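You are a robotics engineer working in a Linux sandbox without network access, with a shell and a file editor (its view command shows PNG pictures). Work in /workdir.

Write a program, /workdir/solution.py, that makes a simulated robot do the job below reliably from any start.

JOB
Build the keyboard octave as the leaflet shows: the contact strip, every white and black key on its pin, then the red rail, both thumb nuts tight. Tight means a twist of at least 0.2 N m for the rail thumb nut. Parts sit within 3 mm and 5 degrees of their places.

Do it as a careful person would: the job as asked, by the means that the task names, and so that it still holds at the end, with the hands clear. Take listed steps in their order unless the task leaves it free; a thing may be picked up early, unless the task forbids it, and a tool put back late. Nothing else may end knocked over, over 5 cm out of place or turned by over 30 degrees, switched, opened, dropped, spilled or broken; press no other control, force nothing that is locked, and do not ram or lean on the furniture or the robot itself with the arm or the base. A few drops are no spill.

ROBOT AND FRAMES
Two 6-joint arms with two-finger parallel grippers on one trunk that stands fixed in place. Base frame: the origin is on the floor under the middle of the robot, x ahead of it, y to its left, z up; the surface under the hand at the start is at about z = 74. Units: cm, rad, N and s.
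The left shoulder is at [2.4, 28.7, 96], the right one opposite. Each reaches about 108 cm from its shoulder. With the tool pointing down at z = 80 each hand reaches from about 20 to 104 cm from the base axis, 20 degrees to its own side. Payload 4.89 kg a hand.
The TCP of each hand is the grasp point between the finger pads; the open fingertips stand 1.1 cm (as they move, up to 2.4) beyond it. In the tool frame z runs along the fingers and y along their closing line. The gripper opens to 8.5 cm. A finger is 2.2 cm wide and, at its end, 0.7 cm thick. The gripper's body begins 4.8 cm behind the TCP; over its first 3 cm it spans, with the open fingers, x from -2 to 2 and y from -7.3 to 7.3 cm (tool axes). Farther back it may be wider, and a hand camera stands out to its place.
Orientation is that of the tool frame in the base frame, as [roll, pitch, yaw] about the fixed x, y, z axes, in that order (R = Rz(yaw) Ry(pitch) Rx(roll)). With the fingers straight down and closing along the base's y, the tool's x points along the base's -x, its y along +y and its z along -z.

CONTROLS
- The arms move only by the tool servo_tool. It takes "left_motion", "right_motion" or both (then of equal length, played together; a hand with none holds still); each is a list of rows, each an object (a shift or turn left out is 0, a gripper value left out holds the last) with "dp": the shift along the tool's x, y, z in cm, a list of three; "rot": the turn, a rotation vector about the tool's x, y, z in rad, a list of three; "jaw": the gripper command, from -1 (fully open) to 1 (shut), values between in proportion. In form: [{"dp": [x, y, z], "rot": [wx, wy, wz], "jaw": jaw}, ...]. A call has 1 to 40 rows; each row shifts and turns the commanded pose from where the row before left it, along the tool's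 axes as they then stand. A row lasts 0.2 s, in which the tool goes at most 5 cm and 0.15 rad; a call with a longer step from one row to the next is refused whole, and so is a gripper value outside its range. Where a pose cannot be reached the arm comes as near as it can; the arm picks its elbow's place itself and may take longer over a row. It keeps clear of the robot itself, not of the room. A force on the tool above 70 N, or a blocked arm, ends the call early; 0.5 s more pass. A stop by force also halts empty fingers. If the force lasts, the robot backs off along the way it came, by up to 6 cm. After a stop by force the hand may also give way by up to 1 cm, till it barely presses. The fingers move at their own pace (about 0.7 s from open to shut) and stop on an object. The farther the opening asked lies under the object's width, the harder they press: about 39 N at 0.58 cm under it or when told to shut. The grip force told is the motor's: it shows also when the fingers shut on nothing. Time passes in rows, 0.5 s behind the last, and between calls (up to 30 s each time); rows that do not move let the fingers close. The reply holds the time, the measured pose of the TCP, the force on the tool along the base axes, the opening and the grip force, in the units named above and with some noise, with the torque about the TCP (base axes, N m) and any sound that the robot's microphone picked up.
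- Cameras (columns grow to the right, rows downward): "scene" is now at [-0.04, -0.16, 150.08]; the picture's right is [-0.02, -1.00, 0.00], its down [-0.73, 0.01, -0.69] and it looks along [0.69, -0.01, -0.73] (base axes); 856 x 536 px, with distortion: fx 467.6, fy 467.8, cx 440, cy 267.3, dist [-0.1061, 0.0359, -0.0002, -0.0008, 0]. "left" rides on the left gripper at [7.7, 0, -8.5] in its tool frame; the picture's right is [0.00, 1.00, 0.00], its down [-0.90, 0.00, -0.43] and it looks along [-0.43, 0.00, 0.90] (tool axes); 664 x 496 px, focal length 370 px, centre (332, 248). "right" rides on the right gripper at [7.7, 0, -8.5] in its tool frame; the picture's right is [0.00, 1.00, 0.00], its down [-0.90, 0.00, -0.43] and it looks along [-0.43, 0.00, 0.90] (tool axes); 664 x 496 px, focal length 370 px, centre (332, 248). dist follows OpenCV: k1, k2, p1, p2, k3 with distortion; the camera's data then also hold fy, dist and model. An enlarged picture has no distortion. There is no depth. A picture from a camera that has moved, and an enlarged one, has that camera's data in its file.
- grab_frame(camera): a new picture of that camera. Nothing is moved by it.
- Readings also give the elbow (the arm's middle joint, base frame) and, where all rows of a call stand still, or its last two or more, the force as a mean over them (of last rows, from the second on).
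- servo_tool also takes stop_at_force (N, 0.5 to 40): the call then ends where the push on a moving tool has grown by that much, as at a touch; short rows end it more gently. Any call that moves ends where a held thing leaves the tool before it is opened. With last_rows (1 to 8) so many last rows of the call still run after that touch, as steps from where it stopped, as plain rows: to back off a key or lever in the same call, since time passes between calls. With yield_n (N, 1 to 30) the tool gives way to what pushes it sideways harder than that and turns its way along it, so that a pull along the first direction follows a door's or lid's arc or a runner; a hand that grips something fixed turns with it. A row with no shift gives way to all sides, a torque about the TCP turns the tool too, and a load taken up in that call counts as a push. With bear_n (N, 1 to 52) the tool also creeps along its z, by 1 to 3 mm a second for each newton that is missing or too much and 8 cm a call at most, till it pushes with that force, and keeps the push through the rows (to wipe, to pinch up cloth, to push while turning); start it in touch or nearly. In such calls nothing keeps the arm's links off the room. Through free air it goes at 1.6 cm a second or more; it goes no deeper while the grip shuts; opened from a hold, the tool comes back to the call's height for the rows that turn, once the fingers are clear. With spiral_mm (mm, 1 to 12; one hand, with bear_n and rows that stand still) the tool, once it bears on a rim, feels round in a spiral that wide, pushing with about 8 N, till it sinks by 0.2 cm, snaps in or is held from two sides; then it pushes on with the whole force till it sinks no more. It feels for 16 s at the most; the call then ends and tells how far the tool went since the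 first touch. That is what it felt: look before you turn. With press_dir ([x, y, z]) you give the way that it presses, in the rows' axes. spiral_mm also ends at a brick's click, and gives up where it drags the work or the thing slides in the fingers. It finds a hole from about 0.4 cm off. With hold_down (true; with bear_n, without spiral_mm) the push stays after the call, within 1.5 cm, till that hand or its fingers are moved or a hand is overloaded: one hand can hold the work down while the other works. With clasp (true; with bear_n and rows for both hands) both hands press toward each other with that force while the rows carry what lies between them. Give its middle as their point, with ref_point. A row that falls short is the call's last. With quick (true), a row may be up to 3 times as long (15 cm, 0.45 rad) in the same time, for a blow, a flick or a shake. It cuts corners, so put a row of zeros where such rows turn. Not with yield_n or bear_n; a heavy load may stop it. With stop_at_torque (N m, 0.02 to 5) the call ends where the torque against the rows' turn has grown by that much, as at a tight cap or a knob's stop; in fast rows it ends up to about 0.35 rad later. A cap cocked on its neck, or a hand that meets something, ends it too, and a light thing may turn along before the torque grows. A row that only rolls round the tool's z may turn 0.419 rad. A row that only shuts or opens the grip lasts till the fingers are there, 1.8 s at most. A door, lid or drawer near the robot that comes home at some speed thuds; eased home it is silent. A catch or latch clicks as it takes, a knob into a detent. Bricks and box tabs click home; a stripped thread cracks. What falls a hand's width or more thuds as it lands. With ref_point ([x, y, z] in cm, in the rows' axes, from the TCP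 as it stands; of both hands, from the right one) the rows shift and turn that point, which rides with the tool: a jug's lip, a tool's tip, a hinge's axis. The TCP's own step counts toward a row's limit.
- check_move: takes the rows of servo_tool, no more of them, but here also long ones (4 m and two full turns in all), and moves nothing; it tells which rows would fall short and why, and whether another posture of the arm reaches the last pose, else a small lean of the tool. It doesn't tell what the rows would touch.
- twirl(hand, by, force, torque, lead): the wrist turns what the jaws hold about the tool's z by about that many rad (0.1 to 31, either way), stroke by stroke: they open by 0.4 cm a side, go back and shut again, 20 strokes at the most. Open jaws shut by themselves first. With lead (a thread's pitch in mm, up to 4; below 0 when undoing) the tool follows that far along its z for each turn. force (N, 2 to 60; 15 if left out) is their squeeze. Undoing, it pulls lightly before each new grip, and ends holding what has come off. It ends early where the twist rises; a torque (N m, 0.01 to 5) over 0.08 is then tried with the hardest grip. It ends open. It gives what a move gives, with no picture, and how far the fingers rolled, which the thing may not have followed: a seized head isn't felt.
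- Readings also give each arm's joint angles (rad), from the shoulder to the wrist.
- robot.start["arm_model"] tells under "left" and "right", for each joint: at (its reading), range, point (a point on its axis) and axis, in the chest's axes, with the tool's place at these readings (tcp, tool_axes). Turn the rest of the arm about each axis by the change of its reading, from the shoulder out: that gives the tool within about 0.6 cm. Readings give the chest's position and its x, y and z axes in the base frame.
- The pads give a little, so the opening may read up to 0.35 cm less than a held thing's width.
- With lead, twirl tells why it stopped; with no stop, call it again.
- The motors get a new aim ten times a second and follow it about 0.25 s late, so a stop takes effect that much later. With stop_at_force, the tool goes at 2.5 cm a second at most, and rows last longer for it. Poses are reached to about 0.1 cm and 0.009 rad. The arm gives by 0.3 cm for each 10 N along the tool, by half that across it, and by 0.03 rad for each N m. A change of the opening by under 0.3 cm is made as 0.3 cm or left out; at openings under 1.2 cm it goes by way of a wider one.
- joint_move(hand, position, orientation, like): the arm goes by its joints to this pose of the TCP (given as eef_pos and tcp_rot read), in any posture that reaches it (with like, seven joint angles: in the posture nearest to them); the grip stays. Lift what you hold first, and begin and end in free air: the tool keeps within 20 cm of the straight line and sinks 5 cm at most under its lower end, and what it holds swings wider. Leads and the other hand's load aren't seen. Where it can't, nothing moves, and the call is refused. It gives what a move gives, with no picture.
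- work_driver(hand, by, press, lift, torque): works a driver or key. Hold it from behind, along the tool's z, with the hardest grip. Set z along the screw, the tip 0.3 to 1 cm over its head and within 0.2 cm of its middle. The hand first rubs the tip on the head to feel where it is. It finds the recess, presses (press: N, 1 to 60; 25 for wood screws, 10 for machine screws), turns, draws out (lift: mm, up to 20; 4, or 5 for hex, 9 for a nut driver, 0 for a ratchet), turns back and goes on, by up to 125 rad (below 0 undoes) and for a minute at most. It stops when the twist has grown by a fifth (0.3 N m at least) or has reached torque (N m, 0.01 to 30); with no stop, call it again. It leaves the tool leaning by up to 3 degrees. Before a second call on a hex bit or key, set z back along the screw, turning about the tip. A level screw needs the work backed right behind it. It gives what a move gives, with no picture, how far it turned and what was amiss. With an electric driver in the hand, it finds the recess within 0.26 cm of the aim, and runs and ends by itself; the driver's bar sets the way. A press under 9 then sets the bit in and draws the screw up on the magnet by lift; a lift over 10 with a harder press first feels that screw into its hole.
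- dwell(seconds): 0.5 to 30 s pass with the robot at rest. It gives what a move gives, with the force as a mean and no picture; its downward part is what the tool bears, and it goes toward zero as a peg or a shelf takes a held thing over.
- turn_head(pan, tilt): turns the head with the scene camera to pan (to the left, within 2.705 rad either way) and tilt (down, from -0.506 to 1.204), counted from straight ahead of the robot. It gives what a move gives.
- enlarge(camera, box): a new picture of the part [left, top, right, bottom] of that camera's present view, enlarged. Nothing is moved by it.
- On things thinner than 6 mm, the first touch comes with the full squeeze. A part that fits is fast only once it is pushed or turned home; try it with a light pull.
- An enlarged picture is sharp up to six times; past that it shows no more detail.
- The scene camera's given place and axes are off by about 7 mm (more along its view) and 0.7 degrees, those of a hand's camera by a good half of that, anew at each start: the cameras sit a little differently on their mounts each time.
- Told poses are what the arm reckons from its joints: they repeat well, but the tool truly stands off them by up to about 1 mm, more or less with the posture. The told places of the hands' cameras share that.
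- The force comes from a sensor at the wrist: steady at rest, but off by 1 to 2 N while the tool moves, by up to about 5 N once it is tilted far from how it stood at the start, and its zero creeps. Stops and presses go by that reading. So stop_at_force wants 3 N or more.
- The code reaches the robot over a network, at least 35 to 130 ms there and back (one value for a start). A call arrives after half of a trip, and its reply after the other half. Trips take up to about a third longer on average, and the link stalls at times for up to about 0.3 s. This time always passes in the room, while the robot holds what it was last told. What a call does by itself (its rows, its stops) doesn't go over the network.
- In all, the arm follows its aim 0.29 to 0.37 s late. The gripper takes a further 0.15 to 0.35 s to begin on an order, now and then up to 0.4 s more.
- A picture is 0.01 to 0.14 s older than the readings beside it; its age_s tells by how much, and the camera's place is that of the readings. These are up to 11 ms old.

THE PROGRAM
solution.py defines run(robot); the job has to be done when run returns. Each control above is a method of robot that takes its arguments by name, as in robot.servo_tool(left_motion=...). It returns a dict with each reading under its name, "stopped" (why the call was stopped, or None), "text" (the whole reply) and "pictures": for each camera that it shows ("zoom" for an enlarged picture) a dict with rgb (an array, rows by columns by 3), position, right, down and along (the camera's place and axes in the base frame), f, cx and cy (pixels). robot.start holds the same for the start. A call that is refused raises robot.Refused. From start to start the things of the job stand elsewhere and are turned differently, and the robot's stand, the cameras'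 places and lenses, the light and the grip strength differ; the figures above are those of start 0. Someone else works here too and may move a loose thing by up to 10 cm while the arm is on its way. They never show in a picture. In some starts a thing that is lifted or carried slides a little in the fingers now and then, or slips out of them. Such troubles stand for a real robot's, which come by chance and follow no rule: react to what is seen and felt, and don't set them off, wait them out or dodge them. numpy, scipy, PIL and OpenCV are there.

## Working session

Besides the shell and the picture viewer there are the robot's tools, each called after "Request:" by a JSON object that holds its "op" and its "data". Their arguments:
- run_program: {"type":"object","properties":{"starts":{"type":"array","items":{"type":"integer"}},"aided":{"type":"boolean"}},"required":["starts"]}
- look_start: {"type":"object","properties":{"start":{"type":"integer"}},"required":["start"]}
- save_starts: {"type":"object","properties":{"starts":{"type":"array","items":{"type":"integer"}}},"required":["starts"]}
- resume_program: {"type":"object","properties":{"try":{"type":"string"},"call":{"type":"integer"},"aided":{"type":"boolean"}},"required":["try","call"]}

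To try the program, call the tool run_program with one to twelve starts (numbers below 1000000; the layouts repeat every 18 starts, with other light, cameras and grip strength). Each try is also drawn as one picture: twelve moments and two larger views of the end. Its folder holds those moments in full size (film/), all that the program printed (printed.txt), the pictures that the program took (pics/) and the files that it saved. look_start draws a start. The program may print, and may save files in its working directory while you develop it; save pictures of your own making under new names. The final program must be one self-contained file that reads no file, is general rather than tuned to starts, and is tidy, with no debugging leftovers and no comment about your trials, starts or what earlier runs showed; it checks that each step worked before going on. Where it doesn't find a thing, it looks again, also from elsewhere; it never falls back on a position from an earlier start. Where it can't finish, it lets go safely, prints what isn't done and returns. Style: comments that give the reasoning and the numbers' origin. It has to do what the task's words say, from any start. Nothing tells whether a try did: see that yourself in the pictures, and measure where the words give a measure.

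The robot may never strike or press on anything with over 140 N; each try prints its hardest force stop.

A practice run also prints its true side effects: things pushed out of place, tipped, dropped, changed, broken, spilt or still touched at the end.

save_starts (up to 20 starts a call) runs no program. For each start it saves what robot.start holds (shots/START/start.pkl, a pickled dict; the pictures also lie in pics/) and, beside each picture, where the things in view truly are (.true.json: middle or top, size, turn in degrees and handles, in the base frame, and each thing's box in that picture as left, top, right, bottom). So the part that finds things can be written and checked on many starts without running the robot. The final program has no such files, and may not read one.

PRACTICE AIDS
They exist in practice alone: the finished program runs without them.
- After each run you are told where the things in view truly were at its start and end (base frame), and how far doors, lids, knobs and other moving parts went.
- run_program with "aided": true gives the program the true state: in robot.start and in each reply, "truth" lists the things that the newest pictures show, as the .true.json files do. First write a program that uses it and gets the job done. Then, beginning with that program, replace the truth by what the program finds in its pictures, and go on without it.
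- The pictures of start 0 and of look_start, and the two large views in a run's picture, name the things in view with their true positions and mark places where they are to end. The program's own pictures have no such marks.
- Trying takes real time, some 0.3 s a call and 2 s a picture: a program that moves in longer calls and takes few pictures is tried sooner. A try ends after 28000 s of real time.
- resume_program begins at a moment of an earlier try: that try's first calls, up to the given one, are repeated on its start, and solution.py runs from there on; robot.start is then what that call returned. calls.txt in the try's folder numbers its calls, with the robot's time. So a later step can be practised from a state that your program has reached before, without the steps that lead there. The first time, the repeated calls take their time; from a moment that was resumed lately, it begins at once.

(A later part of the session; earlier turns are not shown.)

```bash
cd /workdir; cat src/30_arm.py src/40_vision.py
```

```text
# ----------------------------------------------------------------------------
# Arms
# ----------------------------------------------------------------------------

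def jaw_order(opening):
    return float(np.clip(1 - 2 * opening / FULL_OPEN, -1, 1))


class Arm:
    """One arm: its reach, its moves and the true place of its camera."""

    def __init__(self, robot, name):
        self.robot, self.name = robot, name
        self.side = 1 if name == "left" else -1
        self.mount = Body(None, np.eye(4))      # the true camera frame within the told one
        self.load, self.held = None, None       # the part in the fingers, and its pose in the tool frame
        self.home = rigid((43, 47 * self.side, 100)) @ DOWN     # out of the head's and the other arm's way
        self.note(robot.start)
        model = robot.start["arm_model"][name]
        point, axis = np.array(model["point"]), np.array(model["axis"])
        flat = lambda a, b: norm(np.cross(point[b] - point[a], axis[1]))
        self.shoulder = point[0] + robot.start["chest position"]
        self.stretch = flat(1, 3) + flat(3, 4)              # upper arm plus forearm
        self.offset = (point[5] - point[0]) @ axis[1]       # wrist beside the arm's plane
        self.wrist_link = abs((point[6] - point[5]) @ axis[5])
        wrist = point[5] + axis[5] * ((point[6] - point[5]) @ axis[5])
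        self.hand_link = norm(model["tcp"] - wrist)

    def note(self, reply):
        self.reply = reply
        self.pose = rigid(reply[self.name + "_eef_pos"],
                          Rotation.from_euler("xyz", reply[self.name + "_tcp_rot"]).as_rotvec())
        self.opening = reply[self.name + "_grip_width"]
        if self.load:
            self.load.pose = self.pose @ self.held
        return reply

    def bodies(self, pose, opening):
        """The hand at a pose, and what it holds."""
        return [hand_at(pose, opening)] + ([Body(self.load.shape, pose @ self.held)] if self.load else [])

    def look(self):
        picture = self.robot.grab_frame(camera=self.name)["pictures"][self.name]
        # The opening of a firm grip reads a little less than it is.
        return View(picture, self.mount, [hand_at(self.pose, self.opening + 0.05, with_camera=False)])

    def posture(self, pose):
        """Closed-form wrist geometry for a tool pose: the spare reach, the
        last joint's angle, and the two wrist points."""
        wrist = pose[:3, 3] - self.hand_link * pose[:3, 2]
        out = wrist - self.shoulder
        span = max(np.hypot(out[0], out[1]), abs(self.offset) + 1)
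        pan = np.arctan2(out[1], out[0]) - np.arcsin(self.offset / span)
        across = np.array([-np.sin(pan), np.cos(pan), 0])
        link = unit(np.cross(pose[:3, 2], across))
        forearm_end = wrist - self.wrist_link * link
        spare = self.stretch - norm(np.cross(forearm_end - self.shoulder, across))
        roll = np.arctan2(link @ pose[:3, 1], -link @ pose[:3, 0])
        return spare, roll, wrist, forearm_end

    def reaches(self, *poses, spare=0.8):
        """The elbow keeps a little bend and the last joint stays 0.07 rad off its stop."""
        return all(s > spare and abs(roll) < 2.98 for s, roll, _, _ in map(self.posture, poses))

    def radial(self, point):
        """The horizontal direction from the shoulder to a point, as an angle."""
        return np.arctan2(point[1] - self.shoulder[1], point[0] - self.shoulder[0])

    def path(self, start, goal, step, turn):
        """Poses along a straight line. The roll about the tool's z is taken
        the way round that does not run into the last joint's stop."""
        roll = self.posture(goal)[1] - self.posture(start)[1]
        swing = rotvec(goal @ rot_z(-roll) @ inv(start))
        shift = goal[:3, 3] - start[:3, 3]
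        angle = norm(swing + roll * unit(start[:3, 2] + goal[:3, 2]))
        count = max(1, int(np.ceil(max(norm(shift) / step, angle / turn))))
        poses = []
        for part in np.arange(1, count + 1) / count:
            pose = rigid(turn=swing * part) @ start @ rot_z(roll * part)
            pose[:3, 3] = start[:3, 3] + shift * part
            poses.append(pose)
        return poses

    def route(self, goals, step, turn):
        """Poses through the goals, with a still row at each so as not to cut the corner."""
        poses = []
        for goal in goals:
            if not poses or not np.allclose(goal, poses[-1]):
                poses += poses[-1:] + self.path(poses[-1] if poses else self.pose, goal, step, turn)
        return poses

    def play(self, poses, opening=None, rest=0, **options):
        """Send the poses as rows; True if a call was stopped early."""
        rows, last = [], self.pose
        for pose in poses:
            change = difference(last, pose)
            rows.append({"dp": change[:3].tolist(), "rot": change[3:].tolist()})
            last = pose
        rows += [{"dp": [0, 0, 0]} for _ in range(rest)]
        if opening is not None:
            rows[0]["jaw"] = jaw_order(opening)
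        for first in range(0, len(rows), 40):
            try:
                self.note(self.robot.servo_tool(**{self.name + "_motion": rows[first:first + 40]}, **options))
            except self.robot.Refused as refusal:
                raise Trouble(f"a move was refused: {refusal}") from refusal
            if self.reply["stopped"]:
                return True
        return False

    def move(self, *goals, opening=None, step=4.5, turn=0.14, rest=1):
        """Go through the goals in free air."""
        stopped = self.play(self.route(goals, step, turn), opening, rest)
        if stopped or norm(self.pose[:3, 3] - goals[-1][:3, 3]) > 1.0:
            raise Trouble(f"the {self.name} arm did not arrive: {self.reply['stopped']}")

    def feel(self, *goals, force, step):
        """Go through the goals until something is touched; True if it was. A stop comes
        about a row late, and each mm of that adds 3 N: so the step sets how gentle it is."""
        return self.play(self.route(goals, step, 0.05), stop_at_force=force)

    def set_jaws(self, opening):
        self.note(self.robot.servo_tool(**{self.name + "_motion": [{"jaw": jaw_order(opening)}]}))

    def viewpoints(self, target, distance, yaw, aside=0.0, lean=0.0):
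        """Tool poses in reach that show the target 11 degrees above the picture's middle, clear
        of the fingers, and by the angle aside to its right; the least outward lean comes first."""
        radial = self.radial(target)
        ray = carry(CAMERA, distance * unit(np.array([np.tan(aside), -0.2, 1])))
        for outward in np.arange(lean, 0.8, 0.05):
            pose = rot_z(radial) @ rot_y(-outward) @ rot_z(yaw - radial) @ DOWN
            pose[:3, 3] = target - carry(pose, ray)
            if self.reaches(pose):
                yield pose

# ----------------------------------------------------------------------------
# Vision. Colour templates propose where parts lie; their shapes are then fitted
# to the edges in one or more pictures, which gives poses to about half a mm.
# ----------------------------------------------------------------------------

USUAL_MAT = (4.4, 4.7, 4.9)     # the mat's log colour at the cameras' usual exposure
FAINT, STRONG = 0.035, 0.2      # contrast per pixel: just above the grain, and a plain edge


class View:
    """A picture without distortion, and the hands that may stand in its way.
    The camera's mount is a Body, so that a fit can correct it like any other."""

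    def __init__(self, picture, mount, hands=()):
        axes = np.column_stack([picture["right"], picture["down"], picture["along"]])
        self.told = rigid(picture["position"], Rotation.from_matrix(axes).as_rotvec())
        self.mount, self.hands = mount, list(hands)
        self.focal = picture["f"]
        self.centre = np.array([picture["cx"], picture["cy"]]) - 0.5    # pixel middles are whole numbers
        self.size = np.array(picture["rgb"].shape[1::-1])
        # In logarithms a contrast is the same in any light; the 25 keeps the grain of dark areas down.
        self.image = np.log(cv2.GaussianBlur(picture["rgb"].astype(np.float32), (0, 0), 0.7) + 25)
        # Colours are counted from the blue mat's, which takes out exposure and colour cast.
        sample = self.image[::4, ::4].reshape(-1, 3)
        mat = sample[(sample[:, 2] - sample[:, 0] > 0.25) & (sample[:, 2] > sample[:, 1] + 0.05)]
        self.image -= np.median(mat, 0) if len(mat) > 200 else np.float32(USUAL_MAT)

    @property
    def pose(self):
        return self.told @ self.mount.pose

    def project(self, points):
        seen = carry(inv(self.pose), points)
        return seen[..., :2] / np.maximum(seen[..., 2:], 0.1) * self.focal + self.centre

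    def colours(self, pixels):
        pixels = pixels.astype(np.float32)
        return cv2.remap(self.image, pixels[..., 0], pixels[..., 1], cv2.INTER_LINEAR,
                         borderMode=cv2.BORDER_REPLICATE)

    def sees(self, points, bodies=()):
        pixels = self.project(points)
        seen = ((pixels > 3) & (pixels < self.size - 4)).all(1)
        for body in [*self.hands, *bodies]:
            back = inv(body.pose)
            local, eye = carry(back, points[seen]), carry(back, self.pose[:3, 3])
            # Only lines that pass through the body's bounding sphere need the exact test.
            near = norm(np.cross(unit(local - eye), body.shape.middle - eye), axis=1) < body.shape.radius
            if near.any():
                seen[np.flatnonzero(seen)[near]] = ~body.shape.hides(local[near], eye)
        return seen


class Outline:
    """The edges of a body that a view shows."""

    def __init__(self, view, body, others=()):
        self.view, self.body, shape = view, body, body.shape
        toward = carry(inv(body.pose), view.pose[:3, 3]) - shape.points
        front, other_front = (toward * shape.faces).sum(1) > 0, (toward * shape.others).sum(1) > 0
        rim = front != other_front
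        flattest = 0.95 if shape.glossy else 0.6    # cosine of the least bend that shows
        crease = front & other_front & (shape.is_mark | ((shape.faces * shape.others).sum(1) < flattest))
        chosen = np.flatnonzero(rim | crease)
        chosen = chosen[view.sees(carry(body.pose, shape.points[chosen]), [body, *others])]
        # The two edges of a face seen edge-on cannot be told apart. Of a matt
        # face the rim shows; a glossy one mirrors what is beyond, so its crease does.
        pixels, shows = view.project(carry(body.pose, shape.points[chosen])), (crease if shape.glossy else rim)[chosen]
        chosen = chosen[shows | (KDTree(pixels[shows]).query(pixels)[0] > 3.5)]
        self.points, self.steps = shape.points[chosen], shape.steps[chosen]
        self.outward = (shape.faces + shape.others)[chosen]
        self.is_rim, self.is_mark = rim[chosen], shape.is_mark[chosen]

    def measure(self, reach):
        """The contrast across each edge point, in half pixels out to the reach
        on both sides, and how the point shifts with the body's and the camera's pose."""
        view, pose = self.view, self.body.pose
        self.pixels = view.project(carry(pose, self.points))
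        along = view.project(carry(pose, self.points + self.steps)) - self.pixels
        self.length, along = norm(along, axis=1), unit(along)
        across = along[:, ::-1] * [1, -1]
        outward = view.project(carry(pose, self.points + 0.1 * self.outward)) - self.pixels
        across *= np.where((across * outward).sum(1) < 0, -1, 1)[:, None]
        line = self.pixels[:, None] + np.arange(-reach - 1, reach + 1.1, 0.5)[:, None] * across[:, None]
        width = np.minimum(self.length / 3, 1.5)[:, None, None] * along[:, None]
        self.profile = sum(view.colours(line + k * width) for k in (-1, 0, 1)) / 3
        self.contrast = norm(self.profile[:, 2:] - self.profile[:, :-2], axis=2)

        relative = inv(view.pose) @ pose
        seen = carry(relative, self.points)
        slope = np.c_[across, -(across * seen[:, :2]).sum(1) / seen[:, 2]] * view.focal / seen[:, 2:]
        own = slope @ relative[:3, :3]
        self.by_body = np.c_[own, np.cross(self.points, own)]
        self.by_mount = -np.c_[slope, np.cross(seen, slope)]
        return self

    def offsets(self, reach):
        """Pixels from each edge point to the best edge near it, and that edge's weight."""
        contrast, plain = self.measure(reach).contrast[:, 1:-1], np.exp(self.profile)
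        # The logarithm would pull a blurred edge toward its dark side, so it is located in plain brightness.
        slope = norm(plain[:, 2:] - plain[:, :-2], axis=2)
        before, here, after = slope[:, :-2], slope[:, 1:-1], slope[:, 2:]
        distance = np.arange(-reach, reach + 0.1, 0.5)
        merit = ((here >= before) & (here > after) & (contrast > FAINT)) * np.minimum(contrast, STRONG)
        best = np.arange(len(here)), (merit * np.exp(-0.5 * (distance / (0.6 * reach)) ** 2)).argmax(1)
        bend = np.minimum(before[best] - 2 * here[best] + after[best], -1e-6)
        offset = distance[best[1]] + 0.25 * np.clip((before[best] - after[best]) / bend, -1, 1)
        return offset, merit[best] / STRONG * np.minimum(self.length / 3, 1)


def outlines(views, bodies, others=()):
    found = [Outline(view, body, [b for b in [*bodies, *others] if b is not body])
             for view in views for body in bodies]
    return [outline for outline in found if len(outline.points)]


def fit(views, slack, others=(), reaches=(6, 4, 3, 2, 2)):
    """Shift bodies (and camera mounts) until their edges lie on the pictures'.
    slack maps each to the uncertainty of its present pose: 3 shifts, 3 turns."""
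    column = {body: slice(6 * i, 6 * i + 6) for i, body in enumerate(slack)}
    expected = {body: body.pose for body in slack}
    stiffness = np.concatenate(list(slack.values())) ** -2.0
    for turn, reach in enumerate(reaches):
        if turn % 3 == 0:
            lines = outlines(views, [body for body in slack if body.shape], others)
        if not lines:
            return
        slopes, offsets, weights = [], [], []
        for line in lines:
            offset, weight = line.offsets(reach)
            slope = np.zeros((len(offset), len(stiffness)))
            for body, by_it in ((line.body, line.by_body), (line.view.mount, line.by_mount)):
                if body in column:
                    slope[:, column[body]] = by_it
            slopes.append(slope), offsets.append(offset), weights.append(weight)
        slope, offset, weight = map(np.concatenate, (slopes, offsets, weights))
        drift = np.concatenate([difference(expected[body], body.pose) for body in slack])
        change = np.zeros(len(stiffness))
        for _ in range(5):      # reweighted least squares: stray edges count ever less
            weighted = slope.T * weight / (1 + ((slope @ change - offset) / (0.3 * reach)) ** 2)
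            change = np.linalg.solve(weighted @ slope + np.diag(stiffness), weighted @ offset - stiffness * drift)
        for body in slack:
            body.pose = shifted(body.pose, change[column[body]])


def snap(views, body, motions, others=(), likeness=None):
    """Give the body the one of these small motions (rows of shift and turn in its
    own axes) that puts most of its outline on edges and its own colour inside."""
    total = np.zeros(len(motions))
    for line in outlines(views, [body], others):
        shifts = line.measure(1).by_body @ motions.T
        reach = int(np.clip(abs(shifts).max(), 2, 70))
        contrast = np.minimum(line.measure(reach).contrast, STRONG)
        # An edge counts from up to three pixels away, ever less, so that none falls between two motions.
        gain = np.max([cv2.dilate(contrast, np.ones((1, 2 * k + 1))) * (1 - k / 8) for k in range(1, 7)], 0)
        gain *= np.where(line.is_rim | line.is_mark, 1, 0.4)[:, None]
        if likeness:
            gain += 0.005 * line.is_rim[:, None] * np.cumsum(likeness(line.profile[:, 1:-1]) - 0.5, axis=1)
        index = np.clip(np.rint(2 * (shifts + reach)).astype(int) + 1, 0, gain.shape[1] - 1)
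        total += line.length @ np.take_along_axis(gain, index, 1)
    body.pose = shifted(body.pose, motions[total.argmax()])


def level_motions(pose, along, across, turn):
    """A grid of level shifts and turns about the vertical, in the pose's axes."""
    up = pose[2, :3]
    side = unit(np.cross(up, [1, 0, 0]))
    grid = box(*(np.linspace(-span, span, n) for span, n in ((along, 13), (across, 15), (turn, 13))))
    return np.c_[grid[:, :2] @ [np.cross(side, up), side], grid[:, 2:] * up]



def looseness(pose, shift, rise, turn, tilt):
    """Uncertainties along and about the level and the vertical, in a pose's own axes."""
    upright = abs(pose[2, :3]) > 0.7
    return np.r_[np.where(upright, rise, shift), np.where(upright, turn, tilt)]
```

```bash
cd /workdir; cat src/45_find.py src/50_bench.py
```

```text
@dataclass(eq=False)
class Family:
    """Parts of one colour and size. hue turns red, green and blue into a number
    that ramp spans from the surroundings' value to the parts' own; each probe is
    an (x, y) on a part followed by one beside it. Parts are gripped at one of the
    stations along them (the best first), with the fingertips depth below their top.
    symmetry is how many turns about the vertical leave a part the same."""
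    name: str
    shapes: tuple
    hue: callable
    ramp: tuple
    probes: list
    stations: tuple = (0,)
    depth: float = 0.75
    symmetry: int = 1

    def likeness(self, colours):
        return np.clip((self.hue(*np.moveaxis(colours, -1, 0)) - self.ramp[0]) / np.diff(self.ramp)[0], 0, 1)


def bar_probes(stations, beside, end):
    return ([(x, 0, x, side * beside) for x in stations for side in (-1, 1)]
            + [(side * (end - 0.8), 0, side * (end + 1.8), 0) for side in (-1, 1, -1, 1)])


# Counted from the mat, log colours are about: white (1.05, 0.75, 0.5), wood (0.8, 0.4, 0.05),
# black (-0.7, -1, -1.2), green (-0.4, 0, -0.6), red (0.7, -0.7, -1) and brass (0.6, 0, -0.9).
WHITES = Family("white key", (RIGHT_NOTCHED, TWICE_NOTCHED, LEFT_NOTCHED),
                lambda r, g, b: np.minimum(b - 1.5 * np.maximum(r - b - 0.55, 0), r - 0.3), (0.05, 0.3),
                bar_probes(range(-6, 7, 2), 2.6, 7.5), stations=(1, -0.6, 2.6, 4.2, -5))
BLACKS = Family("black key", (BLACK_KEY,), lambda r, g, b: -np.maximum(r - 0.2, b + 0.3), (0.1, 0.5),
                bar_probes(range(-4, 5, 2), 2.6, 5.05), stations=(0, -1.6, 1, -3.2, 4))
STRIPS = Family("contact strip", (STRIP,), lambda r, g, b: g - 0.6 * r - 0.4 * b, (0.05, 0.2),
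                [(side * 8.8, y, side * x, 4 * y) for side in (-1, 1) for x in (8.8, 11) for y in (-0.5, 0.5)],
                stations=(0, 2, -2), depth=0.55, symmetry=2)
RAILS = Family("rail", (RAIL,), lambda r, g, b: r - g, (0.45, 0.7), bar_probes(range(-8, 9, 4), 2.3, 11),
               stations=(0, 1.2, -1.2, 3, -3, 5, -5, 7, -7), symmetry=2)
NUTS = Family("thumb nut", (NUT,), lambda r, g, b: np.minimum(g - b, r - g + 0.3), (0.45, 0.7),
              [(0.7 * x, 0.7 * y, 2.4 * x, 2.4 * y) for x, y, _ in circle(0, 0, 0, 1, 8)], depth=1.1, symmetry=8)
# The chassis' plate mirrors the room, bright or dark; it shows as a rectangle that is not blue.
PLATES = Family("chassis", (CHASSIS,), lambda r, g, b: np.maximum(abs(g - r), abs(b - g)), (0.08, 0.18),
                [(7 * side, y, 9.5 * side, y) for side in (-1, 1) for y in (-7, -2.5, 2.5, 7)]
                + [(x, 10.5 * side, x, 12.5 * side) for side in (-1, 1) for x in (-6, -3, 0, 3)])


@dataclass(eq=False)
class Part(Body):
    family: Family

    @property
    def axis(self):
        """A pose in the part's middle that has its heading and pitch, but no roll."""
        return rigid(self.middle, (0, 0, heading(self.pose))) @ rot_y(-np.arcsin(self.pose[2, 0]))

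    @property
    def roll(self):
        return np.arctan2(self.pose[2, 1], self.pose[2, 2])

    @property
    def quarter(self):
        """Which of its long faces is up: 0 for the top, else in quarter turns from there."""
        return round(self.roll / (np.pi / 2))


CELL = 0.25     # of the maps that pictures are turned into


def map_points(area, height, cell=CELL):
    """Points of a level grid over area = (x from, x to, y from, y to)."""
    x, y = np.meshgrid(np.arange(*area[:2], cell), np.arange(*area[2:], cell))
    return np.dstack([x, y, np.full(x.shape, height)])


def proposals(view, family, area, height):
    """Level poses at which the family's probes answer well, as (answer, pose), the best first."""
    points, coarse = map_points(area, height), map_points(area, height, 4 * CELL)
    size = points.shape[1::-1]
    seen = view.sees(coarse.reshape(-1, 3)).reshape(coarse.shape[:2])
    seen = cv2.resize(seen.astype(np.float32), size) > 0.5
    hue = cv2.GaussianBlur(family.likeness(view.colours(view.project(points))), (0, 0), 0.8)
    margin = int(14 / CELL)
    hue = np.pad(np.where(seen, hue, 0.3), margin, constant_values=0.3)    # hidden: no verdict
    probes = np.reshape(family.probes, (-1, 2, 2))
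    best, best_yaw = np.zeros(seen.shape, np.float32), np.zeros(seen.shape)
    for yaw in [0] if family is NUTS else np.radians(np.arange(0, 180, 4)):
        cells = np.rint(probes @ rot_z(yaw)[:2, :2].T / CELL).astype(int) + margin
        answer = 0
        for pair in cells:
            on, beside = (hue[j:j + size[1], i:i + size[0]] for i, j in pair)
            answer = answer + on - beside
        answer = cv2.blur(answer / len(cells), (3, 3)) * seen
        best_yaw[answer > best] = yaw
        best = np.maximum(best, answer)
    found = []
    while best.max() > 0.3 and len(found) < 20:
        # A sure answer is a plateau; take its middle.
        _, patches = cv2.connectedComponents((best > best.max() - 0.02).astype(np.uint8))
        patch = patches == patches.flat[best.argmax()]
        cell = np.argwhere(patch)[norm(points[patch] - points[patch].mean(0), axis=1).argmin()]
        pose = rigid(points[tuple(cell)], (0, 0, best_yaw[tuple(cell)]))
        found.append((best.max(), pose))
        local = abs(carry(inv(pose), points))
        best[patch | ((local[..., 0] < family.shapes[0].radius + 1) & (local[..., 1] < 1.8))] = 0
    return found


def evidence(views, body, others=()):
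    """How well the pictures bear a body out: a sum over its edges for comparing
    guesses, and the share of its rim that lies on an edge."""
    total, backed, rim = 0.0, 0.0, 0.0
    for line in outlines(views, [body], others):
        offset, weight = line.offsets(1.5)
        clear = np.minimum(line.contrast[:, 2:-2].max(1) / STRONG, 1) * (weight > 0) * np.exp(-(offset / 1.5) ** 2)
        # Rims and holes have to show; a crease between two faces may be too faint.
        total += line.length @ np.where(line.is_rim | line.is_mark, clear - 0.3, 0.5 * clear - 0.05)
        backed += (line.length * line.is_rim) @ (clear > 0.25)
        rim += line.length @ line.is_rim
    return total, backed / max(rim, 30)


def pocket_evidence(view, key, others):
    """A white key's head is hollow underneath, which tells its bottom from its top:
    the pocket is 0.1 to 0.2 darker than the tail, the top of the head is not."""
    pocket, tail = (carry(key.pose, box(x, (-0.3, 0.3), [0])) for x in ((-6, -5, -4), (-2, -1, 0)))
    facing = unit(view.pose[:3, 3] - pocket[0]) @ -key.pose[:3, 2]
    if facing < 0.15 or not view.sees(np.r_[pocket, tail], others).all():
        return 0.0
    darker = np.diff(view.colours(view.project(np.array([pocket, tail]))).mean((1, 2)))[0]
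    return 100 * np.clip(darker / 0.05 - 1, -1, 1)


def meeting_point(eyes, points):
    """The point nearest to the lines of sight from the eyes through the points."""
    across = [np.eye(3) - np.outer(ray, ray) for ray in unit(np.subtract(points, eyes))]
    return np.linalg.solve(sum(across), sum(a @ eye for a, eye in zip(across, eyes)))


def triangulate(views, part, others, span, likeness):
    """Match the part to each view by itself, then put it where the lines of sight meet."""
    ends, turn = [], part.family is not NUTS
    for view in views:
        seen = Body(part.shape, part.pose)
        snap([view], seen, level_motions(seen.pose, *span[:2], span[2] * turn), others, likeness)
        fit([view], {seen: looseness(seen.pose, 1, 0.3, 0.1 if turn else 0.001, 0.02)}, others, reaches=(3, 2, 2))
        ends.append(carry(seen.pose, part.shape.middle + [(-3, 0, 0), (3, 0, 0)]))
    back, front = (meeting_point([view.pose[:3, 3] for view in views], points) for points in zip(*ends))
    pose = rigid(turn=np.cross(part.pose[:3, 0], unit(front - back)) * turn) @ part.pose
    part.pose = rigid((back + front) / 2 - carry(pose, part.shape.middle)) @ pose
    fit(views, {part: [1, 1, 1, 0.15, 0.1, 0.1]}, others)


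def identify(views, family, shapes, axis, others):
    """The kind and pose that best explain two views near a rough axis, or None.
    A wide search over the four faces comes first, then a narrow one over finer rolls."""
    is_key, merits = family.symmetry == 1, {}
    for rolls, span, likeness in ((4, (2, 1.5, 0.25), family.likeness), (12, (0.9, 0.8, 0.06), None)):
        turns = box([0], (0, np.pi), np.arange(rolls) * 2 * np.pi / rolls) if is_key else np.zeros((1, 3))
        for shape, (_, yaw, roll) in itertools.product(shapes, turns):
            part = Part(shape, axis @ rot_z(yaw) @ rot_x(roll) @ rigid(-shape.middle), family)
            triangulate(views, part, others, span, likeness)
            # Any three long edges look much alike, and a key seldom rests on an edge.
            merits[part] = evidence(views, part, others)[0] * (1 - 0.2 * np.sin(2 * part.roll) ** 2)
            if family is WHITES:
                merits[part] += sum(pocket_evidence(view, part, others) for view in views)
        best = max(merits, key=merits.get)
        axis = best.axis
    return best if evidence(views, best, others)[1] > 0.6 else None


def blueness(colours):
    """1 where the hue is the mat's, in light or shadow."""
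    return (abs(np.diff(colours)) < 0.13).all(-1).astype(np.uint8)


def find_mat(view, area, height):
    """The middle of the blue mat, which parts may cut into several patches."""
    blue = blueness(view.colours(view.project(map_points(area, height))))
    patches = cv2.findContours(cv2.erode(blue, np.ones((5, 5))), cv2.RETR_EXTERNAL, cv2.CHAIN_APPROX_NONE)[0]
    patches = [patch for patch in patches if cv2.contourArea(patch) * CELL ** 2 > 150]
    if not patches:
        raise Trouble("the mat is not in view")
    return np.array(cv2.minAreaRect(np.vstack(patches))[0]) * CELL + area[::2]


def find_chassis(view, area, height):
    """The chassis, standing at that height; a rectangle alone leaves open which way round."""
    guesses = [Body(CHASSIS, pose @ rot_z(yaw))
               for _, pose in proposals(view, PLATES, area, height)[:3] for yaw in (0, np.pi)]
    for guess in guesses:
        snap([view], guess, level_motions(guess.pose, 2, 2, 0.1))
        fit([view], {guess: looseness(guess.pose, 1, 0.01, 0.1, 0.001)}, reaches=(3, 2, 2))
    best = max(guesses, key=lambda guess: evidence([view], guess)[0], default=None)
    if best is None or evidence([view], best)[1] < 0.55:
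        raise Trouble("the chassis is not in view")
    return best


def calibrate(views, chassis):
    """Find a hand camera's mount and the chassis together, from several views."""
    mount, corners = views[0].mount, CHASSIS.solids[0]
    mount.pose, apparent = np.eye(4), []
    for view in views:
        # The errors of two cameras add up to as much as 2.5 cm, also in distance.
        guesses = [Body(CHASSIS, raised(chassis.pose, height)) for height in (-1, 0, 1)]
        for guess in guesses:
            snap([view], guess, level_motions(guess.pose, 2.5, 2.5, 0.04))
            snap([view], guess, level_motions(guess.pose, 0.6, 0.6, 0.02))
            fit([view], {guess: [1, 1, 1, 0.02, 0.02, 0.05]}, reaches=(6, 4, 3, 2, 2))
        best = max(guesses, key=lambda guess: evidence([view], guess)[0])
        apparent.append(carry(inv(view.pose) @ best.pose, corners))
    slack = {chassis: np.array([1, 1, 0.1, 0.0003, 0.0003, 0.05]), mount: np.array([0.4] * 3 + [0.007] * 3)}

    def misses(change):
        seen = [carry(inv(view.told @ shifted(mount.pose, change[6:])) @ shifted(chassis.pose, change[:6]), corners)
                for view in views]
        return np.r_[np.ravel(np.subtract(seen, apparent)) / 0.15, change / np.concatenate(list(slack.values()))]

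    for body, change in zip(slack, np.split(least_squares(misses, np.zeros(12), loss="soft_l1").x, 2)):
        body.pose = shifted(body.pose, change)
    fit(views, slack, reaches=(4, 3, 2, 2, 2, 2))
    if min(evidence([view], chassis)[1] for view in views) < 0.77:
        raise Trouble("a hand camera's views of the chassis do not agree")
# ----------------------------------------------------------------------------
# The bench: what lies where, and where each part belongs.
# ----------------------------------------------------------------------------

TABLE_Z = 74.0                  # as stated for the surface under the hands
BOARD_THICKNESS = 1.05
# These four are in the frame of the mat, which covers all but a rim of a wooden board.
MAT = Shape([box((-16.6, 16.6), (-38.6, 38.6), (-0.05, 0))], spacing=1.0)
BOARD = Shape([box((-17, 17), (-39, 39), (-BOARD_THICKNESS, 0))], spacing=0.5)
TABLE = Shape([box((-60, 60), (-90, 90), (-20, -BOARD_THICKNESS))], spacing=200)
BACKDROP = Shape([box((27.5, 60), (-60, 25), (-BOARD_THICKNESS, 28))], spacing=200)     # kept free for the leaflet


@dataclass(eq=False)
class Seat:
    """A part's place in the chassis' frame. entry is how far above it the part
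    meets the tips of its pins, drop how much of that it may slide down by itself."""
    name: str
    family: Family
    shape: Shape
    pose: np.ndarray
    entry: float
    drop: float


def key_seat(name, family, shape, pin, hole):
    return Seat(name, family, shape, rigid((PIN_X - hole, pin * PIN_PITCH, 1.0)), 1.8, 1.1)


# The leaflet's order. As on any keyboard C and F are notched on the right, E and B on the left.
SEATS = ([Seat("contact strip", STRIPS, STRIP, rigid((1.7, 0, 0), (0, 0, np.pi / 2)), 1.55, 0.7)]
         + [key_seat("white key " + note, WHITES, WHITES.shapes[kind], 6 - 2 * i, 6.5)
            for i, (note, kind) in enumerate(zip("CDEFGAB", (0, 1, 2, 0, 1, 1, 2)))]
         + [key_seat(f"black key {note} sharp", BLACKS, BLACK_KEY, pin, 4.05)
            for note, pin in zip("CDFGA", (5, 3, -1, -3, -5))]
         + [Seat("rail", RAILS, RAIL, rigid((PIN_X, 0, 2.85), (0, 0, np.pi / 2)), 2.25, 1.0)]
         # A nut slides onto its stud until 0.6 above the rail, where the thread begins.
         + [Seat(side + " thumb nut", NUTS, NUT, rigid((PIN_X, sign * STUD_Y, 3.75)), 1.35, 0.9)
            for side, sign in (("left", 1), ("right", -1))])
STEPS = (STRIPS, WHITES, BLACKS, RAILS, NUTS)


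@lru_cache(maxsize=2)
def built_shape(seats):
    """The chassis together with the parts in these seats."""
    return Shape(CHASSIS.solids + [carry(seat.pose, solid) for seat in seats for solid in seat.shape.solids],
                 [(carry(seat.pose, ring), side) for seat in seats for ring, side in seat.shape.marks], spacing=0.4)


class Bench:
    def __init__(self, chassis, mat):
        self.chassis, self.mat = chassis, mat
        self.loose = []                     # parts that lie about
        self.filled, self.tight = [], []    # seats that hold their part, and those whose nut is tight

    def in_seat(self, seat):
        return Body(seat.shape, self.chassis.pose @ seat.pose)

    def open_seats(self, family):
        return [seat for seat in SEATS if seat.family is family and seat not in self.filled]

    def missing(self, family):
        return len(self.open_seats(family)) - sum(part.family is family for part in self.loose)

    def assembly(self):
        return [self.chassis, *map(self.in_seat, self.filled)]

    def things(self, without=None):
        return [Body(BOARD, self.mat.pose), *self.assembly(), *(part for part in self.loose if part is not without)]

    def obstacles(self, without=None):
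        return [Body(TABLE, self.mat.pose), Body(BACKDROP, self.mat.pose), *self.things(without)]

    def area(self):
        """Where parts may lie: the board, and the table within 14 cm of it up to the leaflet."""
        x, y = self.mat.pose[:2, 3]
        return x - 31, x + 27, y - 53, y + 53

    def explains(self, view, point, bodies):
        """Whether the line of sight through a point passes close by one of the bodies."""
        ray = view.pose[:3, 3] - point
        points = point + np.outer(np.arange(-2, 2.1, 0.25), ray / ray[2])
        return any(body.shape.gap(carry(inv(body.pose), points)).min() < 0.4 for body in bodies)

    def lay(self, part):
        """The surface under a part tells its height and tilt more exactly than two views do."""
        axis, square = part.axis, part.quarter * np.pi / 2
        pitch = np.arcsin(axis[2, 0])
        part.pose = (axis @ rot_y(pitch if abs(pitch) < 0.03 else 0)
                     @ rot_x(square if abs(part.roll - square) < 0.15 else part.roll) @ rigid(-part.shape.middle))
        points = carry(inv(self.mat.pose) @ part.pose, part.shape.hull)
        on_board = (abs(points[:, :2]) < BOARD.corners.max(0)[:2] - 0.2).all(1)
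        sunk = (-BOARD_THICKNESS * ~on_board - points[:, 2]).max()
        if part.family in (STRIPS, RAILS) and sunk < -0.6:
            sunk += BOARD_THICKNESS         # these two are laid out on sticks as thick as the board
        if abs(sunk) < 0.5:
            part.pose = raised(part.pose, sunk)
```

```bash
cd /workdir; cat src/55_grips.py
```

```text
# ----------------------------------------------------------------------------
# Grips. All that a shape allows are listed once, the plainest first; a plan is
# the first of them that is in reach and clear of everything, at both ends.
# ----------------------------------------------------------------------------

APPROACH = 5.0      # the hand comes in straight from this far, after a last look


@dataclass(eq=False)
class Grip:
    pose: np.ndarray    # of the tool in the part's frame, with the fingers shut on it
    width: float
    quarter: int        # which face of the part the hand comes from
    cost: float


@lru_cache(maxsize=None)
def grips(family, shape, quarter):
    """Ways to hold a shape from above while the given face is up. Leaning about the
    closing line keeps the pads flat on the part, and gains reach: 6 cm at 15 degrees."""
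    lying = rot_x(quarter * np.pi / 2) @ rigid(-shape.middle)
    points = carry(lying, Shape(shape.solids, spacing=0.1).points)
    aims = [(rigid((station, 0, 0)) @ rot_z(spin), 0.3 * rank) for rank, station in enumerate(family.stations)
            for spin in np.arange(0, 6.2, 2 * np.pi / max(family.symmetry, 2))]
    if family is BLACKS and quarter % 2:
        # Close behind the board no finger fits beside such a key, but its raised part fits the jaws lengthwise.
        aims += [(rigid((-1, -quarter * out, 0)) @ rot_z(spin), 3 + out)
                 for out in np.arange(1.2, 2.8, 0.05) for spin in (np.pi / 2, -np.pi / 2)]
    found = []
    for (aim, cost), lean, deeper in itertools.product(aims, np.arange(-5, 6) * 0.15, (0, 0.2, -0.15)):
        tool = aim @ rot_y(lean) @ DOWN
        x, y, z = carry(inv(tool), points).T
        if (abs(x) < 0.9).any():
            tip = z[abs(x) < 1.1].min() + (family.depth + deeper) / np.cos(lean)
            if quarter:     # the pads' lower corners stay above what the key lies on
                tip = min(tip, (points[:, 2].max() - 0.15 - 1.1 * abs(np.sin(lean))) / np.cos(lean))
            # The width has to be the same if the pads land 0.2 farther either way.
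            sure, maybe = (y[(abs(x) < half) & (z < tip - 0.1)] for half in (0.9, 1.3))
            if len(sure) and np.ptp(maybe) - 0.25 < np.ptp(sure) < FULL_OPEN - 0.7:
                width = np.ptp(sure)
                pose = inv(lying) @ tool @ rigid((0, sure.min() + width / 2, tip - tip_reach(width)))
                found.append(Grip(pose, width, quarter, cost + 3 * abs(lean) + 6 * lean ** 2 + 4 * abs(deeper)))
    return sorted(found, key=lambda grip: grip.cost)


@dataclass(eq=False)
class Pick:
    """A grip on a lying part. With a slant the hand comes in a little askew,
    and the part, being light, rolls square to the pads as they shut."""
    arm: Arm
    part: Part
    grip: Grip
    slant: float
    play: float         # between each open pad and the part

    @property
    def opening(self):
        return min(self.grip.width + 2 * self.play, FULL_OPEN)

    @property
    def pose(self):
        pads = rigid((0, 0, tip_reach(self.grip.width) - 0.3))
        return self.part.pose @ self.grip.pose @ pads @ rot_x(self.slant) @ inv(pads)

    def reachable(self):
        pose = self.pose
        return self.arm.reaches(pose) and self.arm.reaches(backed_off(pose, APPROACH), raised(pose, 3), spare=0.3)

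    def clear_of(self, obstacles):
        """The fingers need more room while they go down than where they only close."""
        hands = [hand_at(self.pose, self.opening), hand_at(self.pose, self.grip.width)]
        return clear(hands, obstacles, 0.08) and clear([hand_at(backed_off(self.pose, 0.3), self.opening)],
                                                       [self.part, *obstacles], 0.2)


def picks(arms, part, most_slant):
    """The picks that are in reach, the plainest first."""
    options = []
    for arm, grip in itertools.product(arms, grips(part.family, part.shape, part.quarter)):
        far = norm(part.middle - arm.shoulder) / 30
        options += [(grip.cost + far + 8 * abs(slant) + (play < 0.5), Pick(arm, part, grip, slant, play))
                    for slant in np.arange(-5, 6) * 0.12 if abs(slant) <= min(most_slant, 0.9 / grip.width)
                    for play in (0.6, 0.35)]
    return (pick for _, pick in sorted(options, key=lambda option: option[0]) if pick.reachable())


NUT_OPENING = 3.6   # lets the pads pass round a nut's corners
RELEASE = 0.25      # each pad opens this far in the seat, where the next key is close by


def release_height(bench, seat, tool, width):
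    """The lowest height above its seat at which the fingers can let go of a part, or None."""
    for height in np.arange(0, seat.drop + 0.01, 0.1):
        hands = [hand_at(raised(tool, height), width + 2 * play) for play in (0, RELEASE)]
        if clear(hands, bench.obstacles(), 0.07):
            return height
    return None


def seating(bench, arm, grip, seat):
    """The way round (a pose in the chassis' frame) in which a part so held can go in, or None."""
    options = []
    for turn in np.arange(seat.family.symmetry) * 2 * np.pi / seat.family.symmetry:
        tool = bench.chassis.pose @ seat.pose @ rot_z(turn) @ grip.pose
        # From the robot's side the camera looks along a key to its hole, and sees the chassis beyond.
        # Nor is a white key pressed home at its head, which overhangs the bar.
        sees_hole = tool[0, 0] < 0.3 and grip.pose[0, 3] > -4 or seat.family is RAILS
        if sees_hole and arm.reaches(tool, raised(tool, seat.entry + 2.5)):
            options.append((tool[0, 0], turn, tool))
    for _, turn, tool in sorted(options, key=lambda option: option[0]):
        if release_height(bench, seat, tool, grip.width) is not None:
            return seat.pose @ rot_z(turn)
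    return None


def direct_plan(bench, arms, part):
    """A pick, a seat and the way round for a part that can go straight in, or None."""
    if part.quarter:
        return None
    seats = [seat for seat in bench.open_seats(part.family) if seat.shape is part.shape]
    seats.sort(key=lambda seat: norm(bench.in_seat(seat).middle - part.middle))
    obstacles, ways = bench.obstacles(part), lru_cache(maxsize=None)(seating)
    for pick in picks(arms, part, 0.12):
        seat = next((seat for seat in seats if ways(bench, pick.arm, pick.grip, seat) is not None), None)
        if seat and pick.clear_of(obstacles):
            return pick, seat, ways(bench, pick.arm, pick.grip, seat)
    return None


def free_spots(bench, overview, part, quarter):
    """Poses of a part on bare mat with room for the fingers, the handiest first:
    near the front, where both arms reach, and pointing the way it will go in."""
    lying = rot_x(quarter * np.pi / 2) @ rigid(-part.shape.middle)
    lying = raised(lying, -carry(lying, part.shape.corners)[:, 2].min())
    grid = box(np.arange(-12, 13, 2), np.arange(-34, 35, 2), np.arange(-3, 5) * np.pi / 4)
    cost = np.hypot(grid[:, 0] + 9, (grid[:, 1] + bench.mat.pose[1, 3]) / 2) / 6 + abs(grid[:, 2])
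    room = box(np.linspace(-1, 1, 21) * (part.shape.radius + 0.5), np.linspace(-2.6, 2.6, 9), [0])
    things = [thing for thing in bench.things(part) if thing.shape is not BOARD]
    for x, y, yaw in grid[cost.argsort()]:
        spot = bench.mat.pose @ rigid((x, y, 0), (0, 0, yaw))
        if (blueness(overview.colours(overview.project(carry(spot, room)[None]))).mean() > 0.93
                and clear([Body(part.shape, spot @ lying)], things, 2.0)):
            yield spot @ lying


def put_down_plan(bench, overview, arms, arm, part, grip):
    """Where a part so held can be laid, such that the next step with it will work; or None."""
    obstacles = bench.obstacles(part)
    for spot in itertools.islice(free_spots(bench, overview, part, grip.quarter), 300):
        tool = spot @ grip.pose
        if (arm.reaches(tool, backed_off(tool, APPROACH))
                and clear([hand_at(tool, grip.width), hand_at(tool, grip.width + 1)], obstacles, 0.03)
                and (grip.quarter or direct_plan(bench, arms, Part(part.shape, spot, part.family)))):
            return spot
    return None


def handover_plan(bench, overview, arms, part):
    """For a key on its side or back: a pick, the other hand's grip a quarter turn nearer
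    its top, and a pose low over the mat where both hands lean 45 degrees to their own side."""
    quarter, obstacles = part.quarter - np.sign(part.quarter), bench.obstacles(part)
    poses = [raised(spot, 4.5) @ rot_x((part.quarter - quarter) * np.pi / 4)
             for spot in itertools.islice(free_spots(bench, overview, part, quarter), 60)]

    @lru_cache(maxsize=None)
    def suiting(arm, grip):
        return {index for index, tool in enumerate(pose @ grip.pose for pose in poses)
                if tool[1, 2] * arm.side < -0.5 and arm.reaches(tool, backed_off(tool, APPROACH))
                and clear([hand_at(tool, 4)], obstacles, 1.2)}

    @lru_cache(maxsize=None)
    def apart(*both):
        return Body.gap(*(hand_at(grip.pose, grip.width + 1.2) for grip in both)) > 1.5

    seconds = [grip for grip in grips(part.family, part.shape, quarter) if grip.cost < 2]
    for pick in picks(arms, part, 0):
        taker = next(arm for arm in arms if arm is not pick.arm)
        if pick.grip.width < 3 and pick.clear_of(obstacles):
            for second in seconds:
                suited = suiting(pick.arm, pick.grip) & suiting(taker, second)
                if suited and apart(pick.grip, second):
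                    return pick, Pick(taker, part, second, 0, 0.6), poses[min(suited)]
    return None


def stroke_plan(bench, arms, seat):
    """The arm, grip and range of headings that turn a nut fastest. A hand that
    has to lean to get there circles about the stud, in shorter and slower strokes."""
    nut, options = bench.in_seat(seat), []
    obstacles = [thing for thing in bench.things() if norm(thing.middle - nut.middle) > 0.1]
    for arm, grip in itertools.product(arms, grips(NUTS, NUT, 0)):
        lean, middle, half = grip.pose[0, 2], arm.radial(nut.middle), 0.0
        if grip.pose[1, 1] > 0.99 and lean > -0.01:
            while half < 2.6:
                tools = [nut.pose @ rot_z(middle + side * (half + 0.1)) @ grip.pose for side in (-1, 1)]
                if not (arm.reaches(*tools) and clear([hand_at(tool, NUT_OPENING) for tool in tools], obstacles, 0.1)):
                    break
                half += 0.1
            turn = 0.14 if lean > 0.01 else 0.3     # per row; only a pure roll may go faster
            seconds = 4 * half * 0.2 / turn + 4     # there and back, and the jaws' time
            options.append((half / seconds / (1 + 0.2 * grip.cost), arm, grip, middle + half, middle - half, turn))
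    speed, *plan = max(options, key=lambda option: option[0])
    if speed == 0:
        raise Trouble(f"the {seat.name} is out of reach")
    return plan
```

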